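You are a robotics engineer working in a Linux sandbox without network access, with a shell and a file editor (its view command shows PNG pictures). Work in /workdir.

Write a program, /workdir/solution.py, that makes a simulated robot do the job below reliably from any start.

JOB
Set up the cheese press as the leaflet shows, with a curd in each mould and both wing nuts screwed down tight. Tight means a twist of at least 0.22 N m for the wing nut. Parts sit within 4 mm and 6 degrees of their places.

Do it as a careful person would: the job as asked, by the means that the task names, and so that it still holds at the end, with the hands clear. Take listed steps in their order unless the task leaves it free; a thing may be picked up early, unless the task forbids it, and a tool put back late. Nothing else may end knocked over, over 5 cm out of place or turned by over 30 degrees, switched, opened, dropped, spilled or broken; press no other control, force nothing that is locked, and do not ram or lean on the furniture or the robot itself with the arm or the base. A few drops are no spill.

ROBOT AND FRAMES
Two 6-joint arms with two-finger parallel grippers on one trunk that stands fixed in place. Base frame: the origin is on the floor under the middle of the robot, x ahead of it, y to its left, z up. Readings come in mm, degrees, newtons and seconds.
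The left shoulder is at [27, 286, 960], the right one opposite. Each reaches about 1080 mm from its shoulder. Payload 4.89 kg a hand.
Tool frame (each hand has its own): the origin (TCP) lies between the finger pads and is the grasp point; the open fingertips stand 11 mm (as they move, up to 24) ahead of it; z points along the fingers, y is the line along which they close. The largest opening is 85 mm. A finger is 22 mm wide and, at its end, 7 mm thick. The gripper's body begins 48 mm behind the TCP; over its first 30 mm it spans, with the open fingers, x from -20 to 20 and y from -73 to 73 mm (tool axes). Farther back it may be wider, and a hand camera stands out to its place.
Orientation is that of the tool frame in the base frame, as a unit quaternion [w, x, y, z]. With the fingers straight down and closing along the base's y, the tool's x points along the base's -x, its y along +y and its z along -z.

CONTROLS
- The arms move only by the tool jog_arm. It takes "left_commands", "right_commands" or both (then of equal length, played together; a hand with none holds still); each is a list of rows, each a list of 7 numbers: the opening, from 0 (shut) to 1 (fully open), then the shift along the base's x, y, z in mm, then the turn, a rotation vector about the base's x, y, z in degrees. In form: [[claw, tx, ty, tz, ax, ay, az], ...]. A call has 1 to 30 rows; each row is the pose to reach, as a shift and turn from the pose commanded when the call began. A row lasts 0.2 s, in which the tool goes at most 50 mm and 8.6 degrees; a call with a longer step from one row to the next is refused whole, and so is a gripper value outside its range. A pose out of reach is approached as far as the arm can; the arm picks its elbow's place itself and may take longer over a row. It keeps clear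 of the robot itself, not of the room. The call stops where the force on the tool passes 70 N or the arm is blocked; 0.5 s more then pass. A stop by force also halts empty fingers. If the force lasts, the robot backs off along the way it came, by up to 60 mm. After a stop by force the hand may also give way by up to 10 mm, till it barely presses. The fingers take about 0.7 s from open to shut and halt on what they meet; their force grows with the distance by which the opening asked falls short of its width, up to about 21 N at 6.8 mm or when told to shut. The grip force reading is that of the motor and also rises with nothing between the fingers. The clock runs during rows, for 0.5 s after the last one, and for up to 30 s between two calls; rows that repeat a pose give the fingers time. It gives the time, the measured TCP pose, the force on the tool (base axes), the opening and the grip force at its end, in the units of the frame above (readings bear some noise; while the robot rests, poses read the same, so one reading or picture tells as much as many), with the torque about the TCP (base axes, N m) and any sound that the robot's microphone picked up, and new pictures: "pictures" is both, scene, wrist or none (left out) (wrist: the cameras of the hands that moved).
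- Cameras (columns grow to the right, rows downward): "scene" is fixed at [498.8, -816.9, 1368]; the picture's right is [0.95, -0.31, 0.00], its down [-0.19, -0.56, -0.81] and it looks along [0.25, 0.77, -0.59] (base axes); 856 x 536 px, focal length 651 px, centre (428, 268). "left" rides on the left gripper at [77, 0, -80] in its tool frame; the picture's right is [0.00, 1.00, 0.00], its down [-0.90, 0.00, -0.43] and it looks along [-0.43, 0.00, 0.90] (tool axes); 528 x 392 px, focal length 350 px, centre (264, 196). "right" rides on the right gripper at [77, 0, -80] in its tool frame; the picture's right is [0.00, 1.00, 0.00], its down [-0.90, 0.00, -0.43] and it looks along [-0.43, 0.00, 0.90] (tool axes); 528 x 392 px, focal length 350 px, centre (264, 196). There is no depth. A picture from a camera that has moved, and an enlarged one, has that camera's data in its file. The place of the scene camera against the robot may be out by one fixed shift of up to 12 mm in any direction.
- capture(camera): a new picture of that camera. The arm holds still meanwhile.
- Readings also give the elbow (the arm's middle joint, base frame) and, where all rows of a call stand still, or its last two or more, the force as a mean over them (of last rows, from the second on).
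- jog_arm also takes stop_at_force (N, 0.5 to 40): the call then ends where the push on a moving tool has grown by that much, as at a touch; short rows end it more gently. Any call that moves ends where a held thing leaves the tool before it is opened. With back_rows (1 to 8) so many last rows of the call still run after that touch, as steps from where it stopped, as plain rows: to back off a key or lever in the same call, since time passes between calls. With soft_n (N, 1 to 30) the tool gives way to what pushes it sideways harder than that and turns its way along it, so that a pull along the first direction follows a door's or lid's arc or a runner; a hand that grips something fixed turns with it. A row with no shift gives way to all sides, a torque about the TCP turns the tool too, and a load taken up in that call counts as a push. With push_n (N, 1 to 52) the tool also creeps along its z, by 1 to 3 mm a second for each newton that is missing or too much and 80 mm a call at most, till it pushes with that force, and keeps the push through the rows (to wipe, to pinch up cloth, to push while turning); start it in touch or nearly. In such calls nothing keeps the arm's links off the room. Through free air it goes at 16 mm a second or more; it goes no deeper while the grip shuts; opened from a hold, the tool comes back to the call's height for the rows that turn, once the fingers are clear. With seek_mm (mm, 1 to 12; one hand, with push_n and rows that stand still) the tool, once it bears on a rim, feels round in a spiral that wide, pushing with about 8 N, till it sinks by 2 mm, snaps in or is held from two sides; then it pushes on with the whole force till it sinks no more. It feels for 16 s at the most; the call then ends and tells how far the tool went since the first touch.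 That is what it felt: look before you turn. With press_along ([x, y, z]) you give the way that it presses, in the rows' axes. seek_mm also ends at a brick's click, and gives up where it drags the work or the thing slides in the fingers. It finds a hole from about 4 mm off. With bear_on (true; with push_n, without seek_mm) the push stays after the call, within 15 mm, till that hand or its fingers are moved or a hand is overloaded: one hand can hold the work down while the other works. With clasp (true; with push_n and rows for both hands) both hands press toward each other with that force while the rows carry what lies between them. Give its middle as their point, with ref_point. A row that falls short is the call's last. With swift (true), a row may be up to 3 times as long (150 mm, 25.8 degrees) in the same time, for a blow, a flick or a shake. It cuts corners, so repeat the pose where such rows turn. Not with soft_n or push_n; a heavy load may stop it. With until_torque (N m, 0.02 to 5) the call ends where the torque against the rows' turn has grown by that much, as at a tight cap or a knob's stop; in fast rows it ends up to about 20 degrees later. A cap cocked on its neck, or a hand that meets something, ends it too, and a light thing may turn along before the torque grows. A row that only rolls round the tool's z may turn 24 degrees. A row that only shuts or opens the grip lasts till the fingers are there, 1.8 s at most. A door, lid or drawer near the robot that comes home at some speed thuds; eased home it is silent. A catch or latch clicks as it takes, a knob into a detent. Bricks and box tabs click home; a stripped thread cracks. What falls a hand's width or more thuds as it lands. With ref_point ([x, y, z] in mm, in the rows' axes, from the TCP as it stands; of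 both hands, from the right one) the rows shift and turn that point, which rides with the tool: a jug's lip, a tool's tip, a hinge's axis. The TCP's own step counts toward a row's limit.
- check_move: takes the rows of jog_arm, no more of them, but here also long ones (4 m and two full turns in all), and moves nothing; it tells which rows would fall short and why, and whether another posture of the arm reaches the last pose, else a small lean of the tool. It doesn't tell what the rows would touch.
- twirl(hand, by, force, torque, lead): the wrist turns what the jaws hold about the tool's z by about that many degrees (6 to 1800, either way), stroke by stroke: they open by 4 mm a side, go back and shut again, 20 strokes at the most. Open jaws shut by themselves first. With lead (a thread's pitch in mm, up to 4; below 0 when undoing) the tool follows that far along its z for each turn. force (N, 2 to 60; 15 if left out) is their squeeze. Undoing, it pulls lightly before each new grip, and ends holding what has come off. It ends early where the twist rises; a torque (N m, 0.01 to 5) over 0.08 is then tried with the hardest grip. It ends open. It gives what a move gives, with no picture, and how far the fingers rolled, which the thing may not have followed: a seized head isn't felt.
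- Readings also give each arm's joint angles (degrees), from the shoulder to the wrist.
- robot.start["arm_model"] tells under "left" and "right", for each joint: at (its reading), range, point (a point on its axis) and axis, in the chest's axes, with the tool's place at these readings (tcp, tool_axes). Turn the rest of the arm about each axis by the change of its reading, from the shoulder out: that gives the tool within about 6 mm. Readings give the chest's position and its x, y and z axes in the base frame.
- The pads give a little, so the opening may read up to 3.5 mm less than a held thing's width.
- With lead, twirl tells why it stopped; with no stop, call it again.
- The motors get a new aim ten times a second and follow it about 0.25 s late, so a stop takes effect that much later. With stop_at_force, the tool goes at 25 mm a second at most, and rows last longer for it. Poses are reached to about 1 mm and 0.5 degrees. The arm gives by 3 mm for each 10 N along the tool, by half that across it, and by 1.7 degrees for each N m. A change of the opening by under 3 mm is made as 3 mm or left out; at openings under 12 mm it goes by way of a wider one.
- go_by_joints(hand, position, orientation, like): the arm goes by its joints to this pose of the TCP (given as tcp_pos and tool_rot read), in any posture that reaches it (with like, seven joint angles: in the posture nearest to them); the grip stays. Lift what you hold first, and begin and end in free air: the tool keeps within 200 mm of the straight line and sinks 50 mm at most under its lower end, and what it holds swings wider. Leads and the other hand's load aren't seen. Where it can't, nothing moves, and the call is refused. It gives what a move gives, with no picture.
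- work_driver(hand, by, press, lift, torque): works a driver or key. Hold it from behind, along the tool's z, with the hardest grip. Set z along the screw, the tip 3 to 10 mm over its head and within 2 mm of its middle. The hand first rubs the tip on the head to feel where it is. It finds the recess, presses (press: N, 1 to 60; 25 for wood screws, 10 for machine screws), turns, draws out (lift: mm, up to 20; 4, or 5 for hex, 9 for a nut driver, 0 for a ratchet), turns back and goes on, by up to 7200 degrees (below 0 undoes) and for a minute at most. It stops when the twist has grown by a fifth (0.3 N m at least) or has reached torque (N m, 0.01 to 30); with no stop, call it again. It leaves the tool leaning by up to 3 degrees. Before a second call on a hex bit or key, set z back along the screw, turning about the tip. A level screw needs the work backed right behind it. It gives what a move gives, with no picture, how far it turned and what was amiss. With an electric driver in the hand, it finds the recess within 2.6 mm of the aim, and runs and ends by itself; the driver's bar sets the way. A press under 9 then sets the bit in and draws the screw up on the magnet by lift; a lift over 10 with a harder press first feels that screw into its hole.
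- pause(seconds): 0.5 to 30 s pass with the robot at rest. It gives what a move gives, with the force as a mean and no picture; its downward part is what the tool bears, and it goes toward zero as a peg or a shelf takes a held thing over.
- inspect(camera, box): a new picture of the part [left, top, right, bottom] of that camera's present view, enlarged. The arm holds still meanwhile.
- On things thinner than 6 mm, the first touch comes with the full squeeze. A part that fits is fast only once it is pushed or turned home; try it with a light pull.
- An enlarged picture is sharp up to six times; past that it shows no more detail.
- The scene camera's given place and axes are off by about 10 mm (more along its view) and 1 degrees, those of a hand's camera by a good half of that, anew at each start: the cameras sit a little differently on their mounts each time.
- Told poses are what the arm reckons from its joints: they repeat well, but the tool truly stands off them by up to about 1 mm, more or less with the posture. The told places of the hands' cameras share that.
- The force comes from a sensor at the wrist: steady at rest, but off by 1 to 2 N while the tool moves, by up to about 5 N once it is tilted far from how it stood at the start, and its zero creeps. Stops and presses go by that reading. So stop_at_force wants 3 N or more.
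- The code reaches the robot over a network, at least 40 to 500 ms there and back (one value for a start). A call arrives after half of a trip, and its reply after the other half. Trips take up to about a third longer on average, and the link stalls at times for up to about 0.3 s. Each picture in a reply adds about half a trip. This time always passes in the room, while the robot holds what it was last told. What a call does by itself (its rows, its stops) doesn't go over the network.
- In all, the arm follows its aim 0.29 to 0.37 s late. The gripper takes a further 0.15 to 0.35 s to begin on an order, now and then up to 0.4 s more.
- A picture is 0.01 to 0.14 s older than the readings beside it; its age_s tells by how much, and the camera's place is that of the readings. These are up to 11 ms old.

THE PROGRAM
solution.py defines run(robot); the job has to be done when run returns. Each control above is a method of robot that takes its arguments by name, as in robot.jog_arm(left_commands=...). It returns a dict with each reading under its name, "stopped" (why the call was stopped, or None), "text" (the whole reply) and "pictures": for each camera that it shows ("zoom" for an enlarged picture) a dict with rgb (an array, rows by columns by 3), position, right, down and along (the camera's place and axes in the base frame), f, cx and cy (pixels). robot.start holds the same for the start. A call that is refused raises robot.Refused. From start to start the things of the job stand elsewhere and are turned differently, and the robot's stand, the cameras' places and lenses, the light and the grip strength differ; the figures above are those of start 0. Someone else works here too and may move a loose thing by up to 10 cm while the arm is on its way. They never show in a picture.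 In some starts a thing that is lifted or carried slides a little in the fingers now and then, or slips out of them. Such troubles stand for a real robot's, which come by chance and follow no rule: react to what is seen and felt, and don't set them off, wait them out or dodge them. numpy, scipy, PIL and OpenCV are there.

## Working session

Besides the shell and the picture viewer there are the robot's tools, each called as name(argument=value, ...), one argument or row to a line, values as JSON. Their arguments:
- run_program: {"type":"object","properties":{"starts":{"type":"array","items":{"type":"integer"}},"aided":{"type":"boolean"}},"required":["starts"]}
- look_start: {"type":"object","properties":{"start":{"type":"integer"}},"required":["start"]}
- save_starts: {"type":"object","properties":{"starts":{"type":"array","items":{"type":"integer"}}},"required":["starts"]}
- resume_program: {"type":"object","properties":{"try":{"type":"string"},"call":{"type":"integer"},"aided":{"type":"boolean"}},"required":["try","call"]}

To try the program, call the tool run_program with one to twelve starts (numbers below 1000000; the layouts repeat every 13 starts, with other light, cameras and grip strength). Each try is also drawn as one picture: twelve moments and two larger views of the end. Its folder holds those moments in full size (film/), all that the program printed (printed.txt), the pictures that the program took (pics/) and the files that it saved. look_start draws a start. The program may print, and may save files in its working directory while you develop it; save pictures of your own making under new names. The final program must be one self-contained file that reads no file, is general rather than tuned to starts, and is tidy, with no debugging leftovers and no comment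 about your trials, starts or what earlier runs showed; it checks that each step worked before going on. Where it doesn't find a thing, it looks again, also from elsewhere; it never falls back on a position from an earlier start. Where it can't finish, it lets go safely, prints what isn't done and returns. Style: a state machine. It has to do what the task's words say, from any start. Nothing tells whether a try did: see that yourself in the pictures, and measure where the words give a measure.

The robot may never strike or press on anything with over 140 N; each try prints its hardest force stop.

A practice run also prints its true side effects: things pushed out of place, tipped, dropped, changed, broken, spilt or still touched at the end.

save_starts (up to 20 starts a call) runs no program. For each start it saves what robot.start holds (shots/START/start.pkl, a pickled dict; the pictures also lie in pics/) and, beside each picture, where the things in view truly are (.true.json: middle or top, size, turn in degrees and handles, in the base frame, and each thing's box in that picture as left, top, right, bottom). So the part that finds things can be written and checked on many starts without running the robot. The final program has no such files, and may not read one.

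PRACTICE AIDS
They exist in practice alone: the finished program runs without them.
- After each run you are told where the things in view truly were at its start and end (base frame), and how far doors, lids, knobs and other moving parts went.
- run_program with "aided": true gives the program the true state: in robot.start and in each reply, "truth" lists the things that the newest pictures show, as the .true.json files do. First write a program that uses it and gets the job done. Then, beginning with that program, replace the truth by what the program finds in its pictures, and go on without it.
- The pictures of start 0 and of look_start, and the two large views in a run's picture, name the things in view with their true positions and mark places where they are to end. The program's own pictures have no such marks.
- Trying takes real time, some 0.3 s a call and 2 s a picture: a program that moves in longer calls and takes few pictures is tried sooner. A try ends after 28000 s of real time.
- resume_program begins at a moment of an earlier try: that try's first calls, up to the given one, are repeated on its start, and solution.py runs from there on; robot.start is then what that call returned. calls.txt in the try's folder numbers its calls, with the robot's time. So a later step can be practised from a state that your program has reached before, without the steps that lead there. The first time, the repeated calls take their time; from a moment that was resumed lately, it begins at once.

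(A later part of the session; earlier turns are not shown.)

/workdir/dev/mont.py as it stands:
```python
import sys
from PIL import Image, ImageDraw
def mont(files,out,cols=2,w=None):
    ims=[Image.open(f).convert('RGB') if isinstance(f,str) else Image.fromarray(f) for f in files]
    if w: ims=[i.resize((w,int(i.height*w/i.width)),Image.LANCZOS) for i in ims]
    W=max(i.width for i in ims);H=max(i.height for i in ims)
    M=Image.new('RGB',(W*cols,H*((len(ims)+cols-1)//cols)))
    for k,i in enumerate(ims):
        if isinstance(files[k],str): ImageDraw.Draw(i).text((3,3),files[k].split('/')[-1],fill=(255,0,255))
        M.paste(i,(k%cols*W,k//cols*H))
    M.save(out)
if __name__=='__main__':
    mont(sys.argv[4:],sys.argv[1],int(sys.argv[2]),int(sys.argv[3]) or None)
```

run_program(
  starts=[0,6],
  aided=true,
)

```text
start 0: the program ran to its end; ended at 2545 s after 1240 calls; force stops 2, the hardest at 70 N; side effects: none; picture: runs/012_start0/film.png
truly, at the start (base frame, mm): cheese press base middle [823.0, -83.0, 839.0], turned -164.0 degrees; whey pan middle [896.0, 125.0, 750.0], turned -88.0 degrees; cheese mould middle [696.0, 168.0, 771.0], turned 144.0 degrees; fresh curd middle [703.0, 61.0, 766.0], turned 173.0 degrees; press follower middle [780.0, 248.0, 761.0], turned 16.0 degrees; press spring middle [702.0, -288.0, 757.0], turned 72.0 degrees; cheese mould middle [806.0, 131.0, 771.0], turned 131.0 degrees; fresh curd middle [710.0, 252.0, 766.0], turned 100.0 degrees; press follower middle [906.0, 273.0, 761.0], turned 161.0 degrees; press spring middle [950.0, -280.0, 757.0], turned 129.0 degrees; wooden press bar middle [826.0, -352.0, 758.0], turned -88.0 degrees; red top bar middle [906.0, -349.0, 757.0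], turned -88.0 degrees; wing nut middle [690.0, -407.0, 751.0], turned 97.0 degrees; wing nut middle [753.0, -380.0, 751.0], turned -142.0 degrees; blue work board middle [798.0, -98.0, 740.0], turned -88.0 degrees
truly, at the end (base frame, mm): cheese press base middle [755.0, -106.0, 839.0], turned 60.0 degrees; whey pan middle [754.0, -106.0, 778.0], turned -120.0 degrees; cheese mould middle [770.0, -78.0, 803.0], turned 69.0 degrees; press follower middle [738.0, -133.0, 841.0], turned 61.0 degrees; cheese mould middle [738.0, -134.0, 803.0], turned 101.0 degrees; press follower middle [770.0, -79.0, 841.0], turned 56.0 degrees; press spring middle [711.0, -182.0, 889.0], turned 69.0 degrees; wooden press bar middle [756.0, -106.0, 867.0], turned -120.0 degrees; red top bar middle [755.0, -106.0, 910.0], turned 60.0 degrees; wing nut middle [759.0, -369.0, 750.0], turned 146.0 degrees; wing nut middle [800.0, -28.0, 935.0], turned -105.0 degrees
placed 12 tight 0 troubles 25 reviews 21 handlings 42 real 2617

start 6: the program ran to its end; ended at 1511 s after 668 calls; force stops 0; side effects: none; picture: runs/012_start6/film.png
truly, at the start (base frame, mm): cheese press base middle [807.0, -90.0, 839.0], turned 2.0 degrees; whey pan middle [1001.0, 90.0, 748.0], turned 89.0 degrees; cheese mould middle [856.0, 148.0, 771.0], turned 178.0 degrees; fresh curd middle [828.0, 77.0, 766.0], turned 92.0 degrees; press follower middle [828.0, 221.0, 761.0], turned -62.0 degrees; press spring middle [734.0, -375.0, 757.0], turned 45.0 degrees; cheese mould middle [637.0, 243.0, 755.0], turned 87.0 degrees; fresh curd middle [648.0, 80.0, 751.0], turned 91.0 degrees; press follower middle [912.0, 309.0, 761.0], turned -169.0 degrees; press spring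 middle [807.0, -276.0, 757.0], turned 82.0 degrees; wooden press bar middle [865.0, -315.0, 758.0], turned -90.0 degrees; red top bar middle [945.0, -315.0, 757.0], turned -90.0 degrees; wing nut middle [994.0, -288.0, 751.0], turned 32.0 degrees; wing nut middle [790.0, -400.0, 751.0], turned 23.0 degrees
truly, at the end (base frame, mm): cheese press base middle [750.0, -99.0, 839.0], turned -94.0 degrees; whey pan middle [750.0, -99.0, 778.0], turned 86.0 degrees; cheese mould middle [748.0, -130.0, 803.0], turned 83.0 degrees; press follower middle [748.0, -129.0, 841.0], turned -157.0 degrees; cheese mould middle [752.0, -67.0, 803.0], turned -82.0 degrees; press follower middle [752.0, -67.0, 841.0], turned -99.0 degrees; press spring middle [757.0, -11.0, 889.0], turned -147.0 degrees; wooden press bar middle [750.0, -99.0, 867.0], turned 86.0 degrees; red top bar middle [750.0, -99.0, 910.0], turned -94.0 degrees; wing nut middle [1003.0, -287.0, 748.0], turned 44.0 degrees; wing nut middle [782.0, -420.0, 749.0], turned -51.0 degrees
placed 11 tight 0 troubles 9 reviews 12 handlings 15 real 1514
```

```bash
cd /workdir; grep -n "\*\*\|stop:" runs/012_start0/log.txt | cut -c1-170 | head -60; echo;  grep -n "\*\*\|stop:" runs/012_start6/log.txt | cut -c1-170 | head -40
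```

```text
232:[253 535s] ** Trouble: the fingers did not shut on the wing nut
253:[304 636s] ** The wing nut is not where it was.
266:[345 723s] ** Trouble: the fingers did not shut on the wing nut
280:[387 811s] ** Trouble: the fingers did not shut on the wing nut
322:[452 940s] ** Trouble: the fingers did not shut on the wing nut
336:[495 1029s] ** Trouble: the fingers did not shut on the wing nut
348:[537 1113s]    stop: stopped in row 1 (right hand): the force on the tool passed its limit at 70 N (the reading [-0.8, -2.0, 9.1] 
351:[538 1115s] ** Trouble: the fingers did not shut on the wing nut
365:[581 1203s] ** Trouble: the fingers did not shut on the wing nut
379:[624 1292s] ** Trouble: the fingers did not shut on the wing nut
393:[667 1381s] ** Trouble: the fingers did not shut on the wing nut
405:[709 1468s]    stop: stopped in row 1 (right hand): the force on the tool passed its limit at 70 N (the reading [-0.2, -2.4, 4.8] 
408:[710 1469s] ** Trouble: the fingers did not shut on the wing nut
422:[752 1556s] ** Trouble: the fingers did not shut on the wing nut
436:[795 1644s] ** Trouble: the fingers did not shut on the wing nut
450:[838 1732s] ** Trouble: the fingers did not shut on the wing nut
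496:[915 1880s] ** Trouble: the fingers did not shut on the wing nut
510:[958 1968s] ** Trouble: the fingers did not shut on the wing nut
524:[1001 2058s] ** Trouble: the fingers did not shut on the wing nut
538:[1044 2147s] ** Trouble: the fingers did not shut on the wing nut
550:[1086 2233s]    stop: stopped in row 1 (right hand): the held thing left the tool; the commanded pose is now the [-0.3, -0.2, -0.8] 
553:[1087 2235s] ** Trouble: the fingers did not shut on the wing nut
579:[1141 2340s] ** Trouble: no way to take the wing nut
595:[1184 2428s] ** Trouble: no place to put the wing nut
598:[1185 2429s] ** Trouble: no place to put the wing nut
601:[1186 2431s] ** Trouble: no place to put the wing nut
623:[1233 2528s] ** Trouble: no place to put the wing nut
626:[1234 2529s] ** Trouble: no place to put the wing nut
629:[1235 2530s] ** Trouble: no place to put the wing nut
633:[1240 2545s] ** Not done: a wing nut is not fitted; a wing nut is not tight; a wing nut is not tight.

264:[287 650s] ** Trouble: the fingers did not shut on the wing nut
268:[321 718s] ** Trouble: the base is not in sight
272:[353 790s] ** Trouble: the base is not in sight
279:[389 879s] ** The wing nut is not where it was.
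282:[421 944s] ** Trouble: the base is not in sight
286:[453 1017s] ** Trouble: the base is not in sight
293:[489 1106s] ** The wing nut is not where it was.
296:[521 1171s] ** Trouble: the base is not in sight
300:[553 1242s] ** Trouble: the base is not in sight
307:[617 1388s] ** Trouble: the base is not in sight
311:[642 1444s] ** Trouble: the base is not in sight
317:[668 1511s] ** Not done: a wing nut is not fitted; a wing nut is not fitted; a wing nut is not tight; a wing nut is not tight.
```

```bash
cd /workdir; sed -n '1,232p' runs/012_start0/log.txt | grep -E "held|post|fingers 4[01]|feel|FIT_IN|\*\*" | grep -v "feel left None \[" | cut -c1-190 | head -70
```

```text
[43 95s]    held#4 base 0.63 [-0.1 -0.3  1.4] [-0.2  0.4  0.3] | 0.61 [0.  0.2 0.9] [0.  0.5 0.5] ERR [ 1.8  1.3 -0.6] tilt 1
[45 101s]    held#5 base 0.46 [-0.1 -0.1  0.8] [0.  0.3 0.1] SLID 0.60 [ 1.4 -0.2  4.3] [-0.3 -0.   1. ] ERR [-0.9 -2.4 -1.3] tilt 2
[46 104s]    feel left 5.9 [-0.9 -0.8 -5.1]
[61 134s]    held#10 pan 0.87 [0.1 0.1 0. ] [-0.1  0.1 -0.1] | 0.87 [ 0.1  0.1 -0. ] [-0.   0.2 -0.1] ERR [-0.4 -0.2 -0.2] tilt 0
[63 144s] FIT_IN pan [895.6 125.8 774.8]
[65 144s]    held#12 pan 0.85 [ 0.1  0.  -0.1] [-0.1 -0.1 -0.1] | 0.85 [ 0.1  0.  -0.1] [-0.1  0.1 -0.1] ERR [-0.3 -0.2 -0.1] tilt 0
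[67 148s]    feel left 3.2 [-0.5  0.   0.6]
[78 170s]    held#17 mould 0.88 [ 0.   0.  -0.1] [-0.2 -0.2 -0. ] | 0.88 [ 0.1  0.  -0.1] [-0.2 -0.2 -0. ] ERR [-0.7  0.2 -0.4] tilt 0
[80 179s] FIT_IN mould [805.3 130.2 795.6]
[82 179s]    held#19 mould 0.91 [ 0.   0.1 -0. ] [-0.2 -0.3 -0. ] | 0.91 [-0.   0.1 -0. ] [-0.2 -0.3 -0. ] ERR [-0.3 -0.2 -0.3] tilt 0
[84 183s]    feel left 3.4 [ 0.1 -0.3  0.3]
[96 207s]    held#25 mould 0.89 [ 0.1 -0.   0.3] [ 0.1 -0.2  0. ] | 0.90 [ 0.3 -0.   0.1] [ 0.2 -0.1  0. ] ERR [-0.5 -0.2 -1.4] tilt 0
[98 216s] FIT_IN mould [694.5 167.8 794.6]
[100 216s]    held#27 mould 0.91 [0.1 0.  0.3] [ 0.1 -0.2  0. ] | 0.92 [ 0.3 -0.   0.2] [ 0.2 -0.1  0. ] ERR [-0.3  0.1 -0.5] tilt 0
[102 220s]    feel left 3.4 [-0.8 -0.4  0.1]
[111 239s]    fingers 40 41.1 N 3.4 Tz 0.02 [-0.5 -0.3  0.2]
[113 241s]    held#33 curd 0.83 [-0.2  0.1  0.1] [-0.1 -0.2 -0. ] | 0.85 [-0.5  0.1  0.4] [-0.2 -0.2 -0. ] ERR [-0.3 -0.4  0. ] tilt 0
[114 246s] FIT_IN curd [702.7  60.6 791. ]
[116 246s]    held#35 curd 0.84 [-0.1  0.1  0. ] [-0.2 -0.1 -0. ] | 0.63 [ 6.5  0.  -5.9] [-0.1  5.7  0. ] ERR [-0.3 -0.1  0.1] tilt 0
[128 274s]    fingers 40 41.1 N 5.0 Tz 0.02 [-0.8 -0.5  0.2]
[130 275s]    held#41 curd 0.81 [-0.   0.   0.2] [-0. -0. -0.] | 0.81 [-0.1  0.   0.3] [-0.  0.  0.] ERR [-1.2 -0.3 -0.6] tilt 0
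[132 286s] FIT_IN curd [708.8 251.7 789.4]
[134 286s]    held#43 curd 0.88 [-0.1  0.1  0.3] [ 0.  -0.1  0. ] | 0.88 [-0.2  0.1  0.5] [ 0. -0.  0.] ERR [-0.7  0.5 -1. ] tilt 0
[147 310s]    held#49 follower 0.85 [ 0.   0.  -0.2] [-0.1 -0.4 -0. ] | 0.90 [-0.6  0.1  1.1] [-0.1  0.1  0. ] ERR [-0.6 -0.6  0.2] tilt 0
[149 318s] FIT_IN follower [779.4 247.4 786.2]
[151 318s]    held#51 follower 0.86 [-0.  0.  0.] [-0.1 -0.4 -0. ] | 0.50 [ 5.  -0.3  8.4] [  0.  -17.2   0. ] ERR [-0.8 -0.4 -0.1] tilt 1
[153 322s]    feel left 4.0 [-0.5 -0.5  0.6]
[165 347s]    held#57 follower 0.80 [0.  0.1 0.4] [-0.2 -0.5 -0. ] | 0.71 [-3.2  0.2  5.2] [-0.   8.7  0. ] ERR [-0.4 -0.1 -0.7] tilt 0
[167 358s] FIT_IN follower [904.6 272.9 785.3]
[169 358s]    held#59 follower 0.88 [0.1 0.  0.3] [-0.  -0.5 -0. ] | 0.72 [-0.8  0.1  2.7] [-0.   5.4 -0. ] ERR [-0.9 -0.4 -0.2] tilt 0
[171 362s]    feel left 3.4 [ 0.  -0.2  0.4]
[183 384s]    held#65 wooden bar 0.93 [ 0.1 -0.  -0.3] [-0.   0.2  0.1] | 0.96 [ 0.6 -0.1 -0.7] [0.  0.1 0.1] ERR [-0.6  0.4 -0.9] tilt 0
[184 392s] FIT_IN wooden bar [ 825.4 -351.6  782.1]
[186 392s]    held#67 wooden bar 0.93 [ 0.1 -0.  -0.3] [-0.   0.2  0.1] | 0.95 [ 0.6 -0.1 -0.5] [0.  0.2 0.1] ERR [-0.2  0.4 -0.7] tilt 0
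[186 392s]    post#68 0.00 0 [0. 0. 0.] [inf inf]
[188 399s]    feel left 3.3 [-0.1 -0.4  0.8]
[199 418s]    held#73 spring 0.67 [-0.  -0.2  0.1] [-0.  -0.3 -0. ] | 0.68 [-2.2  0.1  2.2] [ 0.1 15.6 -0. ] ERR [-0.1 -0.  -0.9] tilt 0
[201 427s] FIT_IN spring [ 701.9 -288.   781.1]
[203 427s]    held#75 spring 0.75 [0.1 0.1 0.7] [-0.  -0.1 -0. ] | 0.72 [-2.5  0.1 10. ] [ -0.  -17.5  -0. ] ERR [-0.5 -0.4 -1. ] tilt 1
[203 427s]    post#76 0.93 74 [-0.4 -0.1  0. ] [0.4 0.2]
[217 458s]    held#81 spring 0.76 [ 0.   0.1 -0. ] [-0.1 -0.  -0. ] | 0.65 [-0.6  0.1 -4. ] [ -0.  -23.5  -0. ] ERR [ 0.3 -0.5 -0.9] tilt 0
[219 469s] FIT_IN spring [ 949.3 -279.5  781.1]
[221 469s]    held#83 spring 0.83 [0.  0.2 0.3] [-0.2  0.  -0. ] | 0.73 [-12.    0.    7.1] [  0.  -22.3   0. ] ERR [-0.5  0.1 -1.5] tilt 1
[221 469s]    post#84 0.90 66 [-0.2  0.2  0. ] [0.5 0.2]
[235 499s]    held#89 red bar 0.91 [-0.   0.  -0.1] [ 0.   0.3 -0.2] | 0.91 [0.  0.1 0.1] [-0.   0.4 -0.2] ERR [-0.1  0.3 -1. ] tilt 0
[237 507s] FIT_IN red bar [ 904.9 -349.7  781. ]
[239 507s]    held#91 red bar 0.91 [ 0.  0. -0.] [ 0.  -0.  -0.2] | 0.91 [0.2 0.1 0.4] [ 0.   0.3 -0.2] ERR [-0.4  0.1 -0.2] tilt 1
[239 507s]    post#92 0.00 0 [0. 0. 0.] [inf inf]
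[241 512s]    feel left 3.1 [-0.8 -0.4  0.7]
[242 514s]    fingers 40 40.0 N 0.0 Tz 0.02 [-0.6 -0.3 -0.2]
[253 535s] ** Trouble: the fingers did not shut on the wing nut
```

```bash
cd /workdir; sed -n '218,345p' runs/012_start0/log.txt | cut -c1-190
```

```text
[239 507s]    post#92 0.00 0 [0. 0. 0.] [inf inf]
[241 512s]    feel left 3.1 [-0.8 -0.4  0.7]
[242 514s]    fingers 40 40.0 N 0.0 Tz 0.02 [-0.6 -0.3 -0.2]
[243 515s] CHECK_FITTED red bar [ 755.  -106.1  909.3]
[244 515s]    fit#93 red bar 0.91/0.93 moved [-0.   0.2  0. ] 0.0 tilt 0.1 z 161.9 ERR [-0.1  0.1 -0.7] tilt 0
[244 515s] LOCATE wing nut [ 752.8 -380.2  750.7]
[248 524s]    fit#94 wing nut 0.86/0.87 moved [ 2.8  1.9 -0.6] 20.1 tilt 89.9 z 8.7 ERR [-0.4 -0.3 -0.9] tilt 90
[248 524s] TAKE wing nut [ 755.6 -378.3  750.1]
[248 524s]    grasp right lean 7 cost 7.1 [ 754.5 -372.7  769.3] 42 56.0
[250 528s]    fit#95 wing nut 0.82/0.84 moved [0.  0.1 0.3] 1.5 tilt 88.4 z 8.6 ERR [-0.3 -0.2 -0.6] tilt 90
[250 528s]    fit#96 wing nut 0.84/0.85 moved [ 0.  -0.   0.1] 0.2 tilt 89.8 z 8.7 ERR [-0.4 -0.3 -0.8] tilt 90
[251 532s]    feel left None [ 0.6 -0.3 -0.2]
[252 533s]    fingers 0 28.1 N 20.8 Tz 0.01 [-2.2 -0.6 11.4]
[253 535s]    fingers 56 55.9 N 0.1 Tz 0.00 [ 0.1  0.  -0.2]
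[253 535s] ** Trouble: the fingers did not shut on the wing nut
[253 535s] RECOVER wing nut [ 755.6 -378.3  750.2]
[255 537s] REVIEW wing nut [ 755.6 -378.3  750.2]
[287 597s]    search base 1 [('0.59', [755.0, -106.0, 838.0], 0)]
[287 597s]    search wing nut 2 [('0.77', [689.0, -403.0, 750.0], 89), ('0.72', [752.0, -372.0, 749.0], 118)]
[287 597s] LOCATE wing nut [ 689.2 -403.3  750.2]
[291 612s]    fit#97 wing nut 0.85/0.86 moved [ 0.1 -0.1  0.1] 1.0 tilt 90.2 z 8.9 ERR [ 0.3 -0.4 -0.7] tilt 90
[291 612s] TAKE wing nut [ 689.3 -403.4  750.3]
[291 612s]    grasp right lean 19 cost 4.7 [ 687.2 -396.9  769.5] 21 35.0
[293 616s]    fit#98 wing nut 0.85/0.88 moved [-0.5  0.8  0.2] 1.1 tilt 91.1 z 9.3 ERR [-0.2  0.4 -0.5] tilt 90
[293 616s]    fit#99 wing nut 0.83/0.83 moved [-0.1  0.1 -0.3] 0.3 tilt 90.2 z 8.6 ERR [ 0.2 -0.3 -1. ] tilt 90
[294 619s]    feel left None [-0.5  0.   0.8]
[295 621s]    fingers 0 19.2 N 20.8 Tz 0.03 [-0.8  0.   0.9]
[296 623s] CARRY wing nut [ 689.2 -403.3  750. ]
[297 623s]    held#100 wing nut 0.88 [-0.3  0.6 -0.7] [1.9 0.1 0.5] | 0.64 [ 6.8 -0.  -9.5] [ 0.   6.2 -0.8] ERR [-0.5 -0.6 -0.3] tilt 91
[297 623s] SET_ASIDE wing nut [ 689.5 -403.6  774.7]
[299 629s]    held#101 wing nut 0.89 [-0.1  0.5 -0.8] [2.  0.6 0.2] | 0.83 [ 2.5  0.3 -3.8] [ 1.6  2.3 -0.1] ERR [ 0.3 -0.3  0.2] tilt 89
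[300 632s]    feel left 8.7 [-0.5 -0.3 -0.3]
[301 633s]    fingers 35 34.8 N 0.0 Tz 0.02 [-0.6 -0.1 -0.8]
[302 634s] CHECK_SET_DOWN wing nut [ 691.4 -439.4  751.5]
[304 636s]    fit#102 wing nut 0.00/0.03 moved [ 0.8 -0.1 -0. ] 0.1 tilt 90.3 z 10.1 ERR [-59.8 -67.5   1.5] tilt 120
[304 636s] ** The wing nut is not where it was.
[304 636s] REVIEW wing nut [ 691.4 -439.4  751.5]
[336 698s]    search base 1 [('0.56', [755.0, -106.0, 838.0], 0)]
[336 698s]    search wing nut 2 [('0.58', [752.0, -371.0, 749.0], 107)]
[336 698s] LOCATE wing nut [ 752.1 -371.   748.5]
[340 714s]    fit#103 wing nut 0.86/0.88 moved [ 0.2 -0.7  0.4] 12.7 tilt 119.2 z 13.3 ERR [ 0.3  0.4 -1.1] tilt 120
[340 714s] TAKE wing nut [ 752.3 -371.6  748.9]
[340 714s]    grasp right lean 1 cost 2.4 [ 750.4 -367.9  765.8] 42 56.0
[342 716s]    fit#104 wing nut 0.89/0.94 moved [ 0.2 -0.5 -0.5] 1.4 tilt 120.5 z 13.0 ERR [ 0.5 -0.2 -1.6] tilt 120
[342 716s]    fit#105 wing nut 0.87/0.90 moved [ 0.  -0.1  0.1] 1.4 tilt 120.6 z 13.7 ERR [ 0.3  0.2 -1. ] tilt 120
[343 720s]    feel left None [ 0.  -1.   0.4]
[344 722s]    fingers 0 20.3 N 21.1 Tz 0.00 [-0.5 -1.  -0.1]
[345 723s]    fingers 56 56.4 N 0.0 Tz 0.00 [-0.5 -1.   0. ]
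[345 723s] ** Trouble: the fingers did not shut on the wing nut
[345 723s] RECOVER wing nut [ 752.3 -371.8  749. ]
[346 725s] REVIEW wing nut [ 752.3 -371.8  749. ]
[378 785s]    search base 1 [('0.65', [755.0, -106.0, 838.0], 0)]
[378 785s]    search wing nut 2 [('0.58', [748.0, -389.0, 751.0], 98)]
[378 785s] LOCATE wing nut [ 747.9 -389.2  751.1]
[382 801s]    fit#106 wing nut 0.65/0.68 moved [ 0.5 -0.6 -0.8] 6.8 tilt 103.5 z 11.6 ERR [ 0.4  0.2 -0.8] tilt 104
[382 801s] TAKE wing nut [ 748.4 -389.8  750.2]
[382 801s]    grasp right lean 5 cost 4.6 [ 744.4 -385.1  768.4] 42 56.0
[384 804s]    fit#107 wing nut 0.60/0.63 moved [-0.  -0.2 -0.1] 0.6 tilt 103.4 z 11.4 ERR [ 0.4 -0.  -0.9] tilt 104
[384 804s]    fit#108 wing nut 0.65/0.68 moved [ 0.  -0.2 -0.3] 2.0 tilt 104.4 z 11.5 ERR [ 0.4 -0.1 -1. ] tilt 104
[385 808s]    feel left None [-0.7 -0.3 -0.7]
[386 810s]    fingers 0 20.0 N 20.1 Tz -0.01 [ 0.   0.1 -0.1]
[387 811s]    fingers 56 56.4 N 0.0 Tz -0.01 [-0.2  0.   0.2]
[387 811s] ** Trouble: the fingers did not shut on the wing nut
[387 811s] RECOVER wing nut [ 748.4 -390.1  750. ]
[388 812s] REVIEW wing nut [ 748.4 -390.1  750. ]
[420 872s]    search base 1 [('0.58', [755.0, -106.0, 838.0], 0)]
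[420 872s]    search wing nut 2 [('0.52', [762.0, -391.0, 751.0], 92)]
[420 872s] LOCATE wing nut [ 762.2 -390.8  750.6]
[424 888s]    fit#109 wing nut 0.43/0.45 moved [ 0.6 -0.3  0.3] 3.3 tilt 93.8 z 10.3 ERR [-0.2  2.9  1. ] tilt 120
[424 888s] TAKE wing nut [ 762.8 -391.1  751. ]
[424 888s]    grasp right lean 14 cost 3.1 [ 761.1 -381.5  769.4] 42 56.0
[426 892s]    fit#110 wing nut 0.44/0.47 moved [-0.4 -0.3  0. ] 2.7 tilt 94.7 z 10.5 ERR [-0.6  2.6  1. ] tilt 120
[426 892s]    fit#111 wing nut 0.52/0.54 moved [ 0.2 -1.2 -0.7] 10.3 tilt 103.6 z 11.6 ERR [-0.1  1.6  0.2] tilt 120
[426 892s] TAKE wing nut [ 762.9 -392.4  750.2]
[426 892s]    grasp right lean 14 cost 2.9 [ 762.4 -382.9  767.9] 42 56.0
[428 895s]    fit#112 wing nut 0.59/0.61 moved [ 0.2 -0.2 -0.8] 5.0 tilt 108.3 z 11.7 ERR [ 0.1  1.5 -0.6] tilt 120
[428 895s]    fit#113 wing nut 0.69/0.70 moved [ 0.2 -1.1 -1.2] 12.0 tilt 115.4 z 12.7 ERR [ 0.1  0.5 -1. ] tilt 120
[428 895s] TAKE wing nut [ 763.1 -393.5  749. ]
[428 895s]    grasp right lean 5 cost 2.6 [ 763.  -387.   766.1] 42 56.0
[430 897s]    fit#114 wing nut 0.81/0.84 moved [ 0.1 -0.5 -0.2] 2.9 tilt 118.3 z 13.0 ERR [ 0.2  0.  -1.2] tilt 120
[430 897s]    fit#115 wing nut 0.77/0.78 moved [-0.  -0.3  0.1] 4.2 tilt 119.6 z 13.5 ERR [ 0.1  0.2 -0.9] tilt 120
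[430 897s] TAKE wing nut [ 763.1 -393.8  749.1]
[430 897s]    grasp right lean 1 cost 2.4 [ 763.2 -389.4  765.9] 42 56.0
[432 899s]    fit#116 wing nut 0.90/0.92 moved [-0.1 -0.5 -0.3] 1.2 tilt 120.8 z 13.4 ERR [-0.  -0.3 -1.2] tilt 120
[432 899s]    fit#117 wing nut 0.79/0.79 moved [-0. -0.  0.] 0.1 tilt 119.8 z 13.6 ERR [ 0.1  0.2 -0.9] tilt 120
[433 903s]    feel left None [-0.5 -0.2 -1. ]
[434 905s]    fingers 0 42.1 N 21.2 Tz 0.00 [-0.7 -0.3 -1. ]
[435 907s] CARRY wing nut [ 763.1 -393.8  749.1]
[436 907s]    held#118 wing nut 0.86 [ 0.   0.  -0.2] [-0.   2.9 -0.9] | 0.83 [ 1.2 -0.  -1.2] [-0.2  2.8 -1.1] ERR [-0.2  0.2 -0.4] tilt 120
[436 907s] SET_ASIDE wing nut [ 762.8 -393.8  773.6]
[438 912s]    held#119 wing nut 0.85 [ 0.2  0.  -0.4] [ 0.1  2.6 -0.8] | 0.85 [ 0.5 -0.  -0.6] [ 0.1  2.6 -0.7] ERR [ 0.1  0.3 -0.3] tilt 93
[439 915s]    feel left 8.7 [0.3 1.4 1.3]
[440 916s]    fingers 56 56.7 N 0.1 Tz 0.11 [0.5 1.8 1. ]
[441 918s] CHECK_SET_DOWN wing nut [ 704.4 -378.8  751.4]
[443 920s]    fit#120 wing nut 0.82/0.84 moved [-0.5  3.7  0.1] 19.2 tilt 88.2 z 9.7 ERR [-1.1 -0.1  0.5] tilt 90
[443 920s] LOCATE wing nut [ 703.9 -375.1  751.5]
[447 927s]    fit#121 wing nut 0.81/0.83 moved [ 0.7  0.2 -1. ] 1.8 tilt 90.0 z 9.1 ERR [-0.4  0.2 -0.5] tilt 90
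[447 927s] TAKE wing nut [ 704.6 -374.8  750.5]
[447 927s]    grasp right lean 7 cost 7.1 [ 699.1 -373.2  769.7] 42 56.0
[449 933s]    fit#122 wing nut 0.83/0.86 moved [-0.1 -0.3  0.3] 1.9 tilt 88.1 z 9.0 ERR [-0.5 -0.2 -0.2] tilt 90
[449 933s]    fit#123 wing nut 0.80/0.81 moved [ 0.  -0.1  0.1] 0.4 tilt 89.7 z 9.1 ERR [-0.4  0.  -0.4] tilt 90
[450 937s]    feel left None [-1.  -0.2  0.2]
[451 939s]    fingers 0 28.9 N 20.3 Tz 0.04 [-2.4 -1.9 10.1]
[452 940s]    fingers 56 55.9 N 0.0 Tz 0.01 [-1.2 -0.4 -0.9]
[452 940s] ** Trouble: the fingers did not shut on the wing nut
[452 940s] RECOVER wing nut [ 704.6 -375.   750.6]
[454 943s] REVIEW wing nut [ 704.6 -375.   750.6]
[486 1001s]    search base 1 [('0.57', [755.0, -106.0, 839.0], 0)]
[486 1001s]    search wing nut 2 [('0.74', [704.0, -371.0, 750.0], 91), ('0.52', [759.0, -371.0, 748.0], 105)]
[486 1001s] LOCATE wing nut [ 704.2 -370.9  750.3]
[490 1017s]    fit#124 wing nut 0.87/0.88 moved [-0.2 -0.1  0.2] 1.6 tilt 89.6 z 8.9 ERR [ 0.  -0.  -0.6] tilt 90
[490 1017s] TAKE wing nut [ 704.  -371.   750.4]
[490 1017s]    grasp right lean 7 cost 7.1 [ 698.8 -369.3  769.7] 42 56.0
[492 1021s]    fit#125 wing nut 0.82/0.85 moved [-0.  -0.2  0.1] 1.7 tilt 87.9 z 8.7 ERR [ 0.  -0.2 -0.5] tilt 90
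[492 1021s]    fit#126 wing nut 0.85/0.85 moved [-0.  -0.1  0.1] 0.5 tilt 89.1 z 8.9 ERR [ 0.  -0.1 -0.5] tilt 90
[493 1025s]    feel left None [-0.6 -0.4  0.5]
[494 1027s]    fingers 0 28.9 N 20.1 Tz 0.03 [-0.9 -1.4 10.6]
[495 1029s]    fingers 56 56.4 N 0.1 Tz 0.02 [-0.4 -0.6  0.1]
[495 1029s] ** Trouble: the fingers did not shut on the wing nut
[495 1029s] RECOVER wing nut [ 704.  -371.1  750.5]
[497 1031s] REVIEW wing nut [ 704.  -371.1  750.5]
[529 1089s]    search base 1 [('0.63', [755.0, -106.0, 838.0], 0)]
[529 1089s]    search wing nut 2 [('0.71', [704.0, -367.0, 750.0], 90), ('0.51', [759.0, -371.0, 748.0], 102)]
[529 1089s] LOCATE wing nut [ 703.6 -366.6  750.1]
[533 1104s]    fit#127 wing nut 0.86/0.87 moved [-0.   0.1 -0.1] 0.6 tilt 89.6 z 8.4 ERR [-0.5  0.4 -1. ] tilt 90
[533 1104s] TAKE wing nut [ 703.5 -366.6  750. ]
[533 1104s]    grasp right lean 7 cost 7.1 [ 698.5 -364.3  769.2] 42 56.0
[535 1108s]    fit#128 wing nut 0.83/0.85 moved [-0.2 -0.1  0.3] 1.7 tilt 88.0 z 8.4 ERR [-0.7  0.4 -0.7] tilt 90
```

```bash
cd /workdir/dev; python -c "
from mont import mont
mont(['../runs/012_start0/ov/%03d.jpg'%n for n in (96,99,100,101,102,105,108,117,118,119,120,123)],'/tmp/m.png',4,430)"; sed -n '345,640p' ../runs/012_start0/log.txt | grep -E "grasp|fingers 0|\*\*|held|search wing|stop" | cut -c1-170 | head -70
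```

```text
[537 1113s]    stop: stopped in row 1 (right hand): the force on the tool passed its limit at 70 N (the reading [-0.8, -2.0, 9.1] 
[537 1113s]    fingers 0 29.9 N 4.0 Tz -0.01 [-0.8 -2.   9.1]
[538 1115s] ** Trouble: the fingers did not shut on the wing nut
[572 1175s]    search wing nut 2 [('0.71', [704.0, -361.0, 750.0], 90), ('0.52', [759.0, -370.0, 747.0], 98)]
[576 1192s]    grasp right lean 8 cost 7.1 [ 699.  -358.7  769.6] 42 56.0
[580 1201s]    fingers 0 28.9 N 20.6 Tz 0.02 [-1.5 -1.8 11.2]
[581 1203s] ** Trouble: the fingers did not shut on the wing nut
[615 1263s]    search wing nut 2 [('0.72', [704.0, -357.0, 750.0], 89), ('0.45', [759.0, -370.0, 750.0], 103)]
[619 1280s]    grasp right lean 7 cost 7.1 [ 699.8 -354.   769.5] 42 56.0
[623 1290s]    fingers 0 29.1 N 19.7 Tz 0.02 [-1.7 -5.2 11.2]
[624 1292s] ** Trouble: the fingers did not shut on the wing nut
[658 1352s]    search wing nut 2 [('0.72', [705.0, -352.0, 750.0], 89), ('0.51', [759.0, -370.0, 748.0], 103)]
[662 1370s]    grasp right lean 8 cost 7.1 [ 700.8 -348.7  769.9] 42 56.0
[666 1379s]    fingers 0 28.9 N 21.0 Tz 0.00 [-0.3 -1.9 10.7]
[667 1381s] ** Trouble: the fingers did not shut on the wing nut
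[701 1441s]    search wing nut 2 [('0.71', [706.0, -347.0, 751.0], 90), ('0.51', [759.0, -370.0, 747.0], 100)]
[705 1459s]    grasp right lean 7 cost 7.2 [ 702.4 -343.5  769.3] 42 56.0
[709 1468s]    stop: stopped in row 1 (right hand): the force on the tool passed its limit at 70 N (the reading [-0.2, -2.4, 4.8] 
[709 1468s]    fingers 0 29.1 N 21.3 Tz -0.01 [-0.2 -2.4  4.8]
[710 1469s] ** Trouble: the fingers did not shut on the wing nut
[743 1528s]    search wing nut 2 [('0.67', [707.0, -342.0, 750.0], 89), ('0.51', [759.0, -371.0, 748.0], 104)]
[747 1544s]    grasp right lean 7 cost 7.1 [ 703.  -338.5  769.6] 42 56.0
[751 1554s]    fingers 0 28.9 N 20.6 Tz 0.04 [-2.4 -1.8 10.6]
[752 1556s] ** Trouble: the fingers did not shut on the wing nut
[786 1616s]    search wing nut 2 [('0.71', [708.0, -338.0, 750.0], 90), ('0.48', [759.0, -370.0, 748.0], 99)]
[790 1632s]    grasp right lean 8 cost 7.1 [ 704.3 -333.8  769.7] 42 56.0
[794 1642s]    fingers 0 29.1 N 20.9 Tz 0.00 [-0.9 -1.   9.8]
[795 1644s] ** Trouble: the fingers did not shut on the wing nut
[829 1705s]    search wing nut 2 [('0.67', [710.0, -333.0, 750.0], 90), ('0.52', [759.0, -370.0, 747.0], 101)]
[833 1721s]    grasp right lean 7 cost 7.1 [ 706.2 -329.2  769.4] 42 56.0
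[837 1730s]    fingers 0 28.9 N 20.0 Tz 0.01 [-1.6 -2.2 10.1]
[838 1732s] ** Trouble: the fingers did not shut on the wing nut
[872 1792s]    search wing nut 2 [('0.56', [705.0, -329.0, 749.0], 106), ('0.54', [759.0, -370.0, 748.0], 107)]
[876 1808s]    grasp right lean 1 cost 2.4 [ 701.4 -328.   765.8] 42 56.0
[880 1817s]    fingers 0 42.1 N 20.9 Tz 0.01 [-0.1 -0.2  0.7]
[882 1819s]    held#154 wing nut 0.82 [ 0.1  0.1 -0. ] [ 0.4  1.1 -0.3] | 0.84 [ 1.1  0.  -0.9] [ 0.3  2.8 -0.2] ERR [ 0.4  0.  -1. ] tilt 120
[884 1822s]    held#155 wing nut 0.82 [ 0.1  0.  -0.1] [ 0.3  1.3 -0.3] | 0.71 [-0.8  0.1  0.4] [-0.1 -9.2  0.2] ERR [ 0.4 -0.4 -0.7] tilt 91
[893 1839s]    grasp right lean 0 cost 3.3 [ 688.5 -285.9  770.7] 21 35.0
[897 1848s]    fingers 0 20.8 N 20.8 Tz -0.01 [-0.5 -0.3  0.4]
[899 1850s]    held#160 wing nut 0.86 [0.1 0.3 0.6] [ 1.8 -0.8 -2.7] | 0.66 [ 7.7  0.1 -6.8] [-0.8 -1.3 -4.3] ERR [ 0.6  0.3 -1.6] tilt 90
[901 1854s]    held#161 wing nut 0.84 [0.3 0.3 0.5] [ 1.9 -1.2 -2.5] | 0.77 [ 6.8 -0.2 -7.2] [ 0.7  1.8 -2.4] ERR [ 0.9  0.5 -0.9] tilt 89
[910 1869s]    grasp right lean 8 cost 7.2 [ 681.9 -296.2  769.4] 42 56.0
[914 1878s]    fingers 0 28.9 N 20.6 Tz -0.04 [-2.1  1.3 10.7]
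[915 1880s] ** Trouble: the fingers did not shut on the wing nut
[949 1940s]    search wing nut 2 [('0.74', [688.0, -297.0, 750.0], 90), ('0.49', [759.0, -370.0, 748.0], 101)]
[953 1957s]    grasp right lean 8 cost 7.1 [ 684.  -300.5  769.5] 42 56.0
[957 1967s]    fingers 0 28.9 N 20.4 Tz -0.06 [-3.6  0.9 10.9]
[958 1968s] ** Trouble: the fingers did not shut on the wing nut
[992 2029s]    search wing nut 2 [('0.75', [689.0, -302.0, 750.0], 90), ('0.52', [759.0, -371.0, 747.0], 100)]
[996 2046s]    grasp right lean 8 cost 7.2 [ 685.7 -306.2  769.4] 42 56.0
[1000 2056s]    fingers 0 28.9 N 21.0 Tz -0.04 [-2.3  0.5 11.2]
[1001 2058s] ** Trouble: the fingers did not shut on the wing nut
[1035 2118s]    search wing nut 2 [('0.73', [691.0, -306.0, 750.0], 90), ('0.51', [759.0, -371.0, 748.0], 105)]
[1039 2135s]    grasp right lean 8 cost 7.2 [ 687.8 -310.4  769.4] 42 56.0
[1043 2145s]    fingers 0 28.9 N 21.0 Tz -0.06 [-2.9  1.5 12. ]
[1044 2147s] ** Trouble: the fingers did not shut on the wing nut
[1078 2207s]    search wing nut 2 [('0.73', [693.0, -310.0, 750.0], 90), ('0.51', [759.0, -370.0, 748.0], 102)]
[1082 2223s]    grasp right lean 8 cost 7.1 [ 689.6 -315.1  769.5] 42 56.0
[1086 2233s]    stop: stopped in row 1 (right hand): the held thing left the tool; the commanded pose is now the [-0.3, -0.2, -0.8] 
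[1086 2233s]    fingers 0 0.0 N 15.6 Tz -0.01 [-0.3 -0.2 -0.8]
[1087 2235s] ** Trouble: the fingers did not shut on the wing nut
[1120 2294s]    search wing nut 2 [('0.61', [714.0, -293.0, 753.0], 0), ('0.50', [759.0, -370.0, 747.0], 100)]
[1122 2306s]    grasp right lean 0 cost 0.0 [ 714.  -293.4  775.6] 42 56.0
[1126 2314s]    fingers 0 42.1 N 21.0 Tz 0.01 [-1.1 -0.7 -0.1]
[1128 2316s]    held#181 wing nut 0.86 [ 0.   0.1 -0.4] [ 0.  -1.9  0.3] | 0.86 [-0.3  0.2  0. ] [ 0.7 -1.6  0.9] ERR [-0.4 -0.6 -0.7] tilt 0
[1132 2325s]    held#183 wing nut 0.90 [ 0.1  0.1 -0.5] [-0.  -2.4  0.4] | 0.91 [ 0.1  0.1 -0.6] [-0.1 -2.4  0.4] ERR [ 0.4 -0.6 -0.7] tilt 1
[1141 2340s] ** Trouble: no way to take the wing nut
[1174 2400s]    search wing nut 1 [('0.47', [759.0, -370.0, 749.0], 103)]
[1178 2416s]    grasp right lean 1 cost 2.3 [ 761.  -365.8  766.1] 42 56.0
[1182 2426s]    fingers 0 42.1 N 20.5 Tz 0.00 [-1.2 -0.6 -0.4]
```

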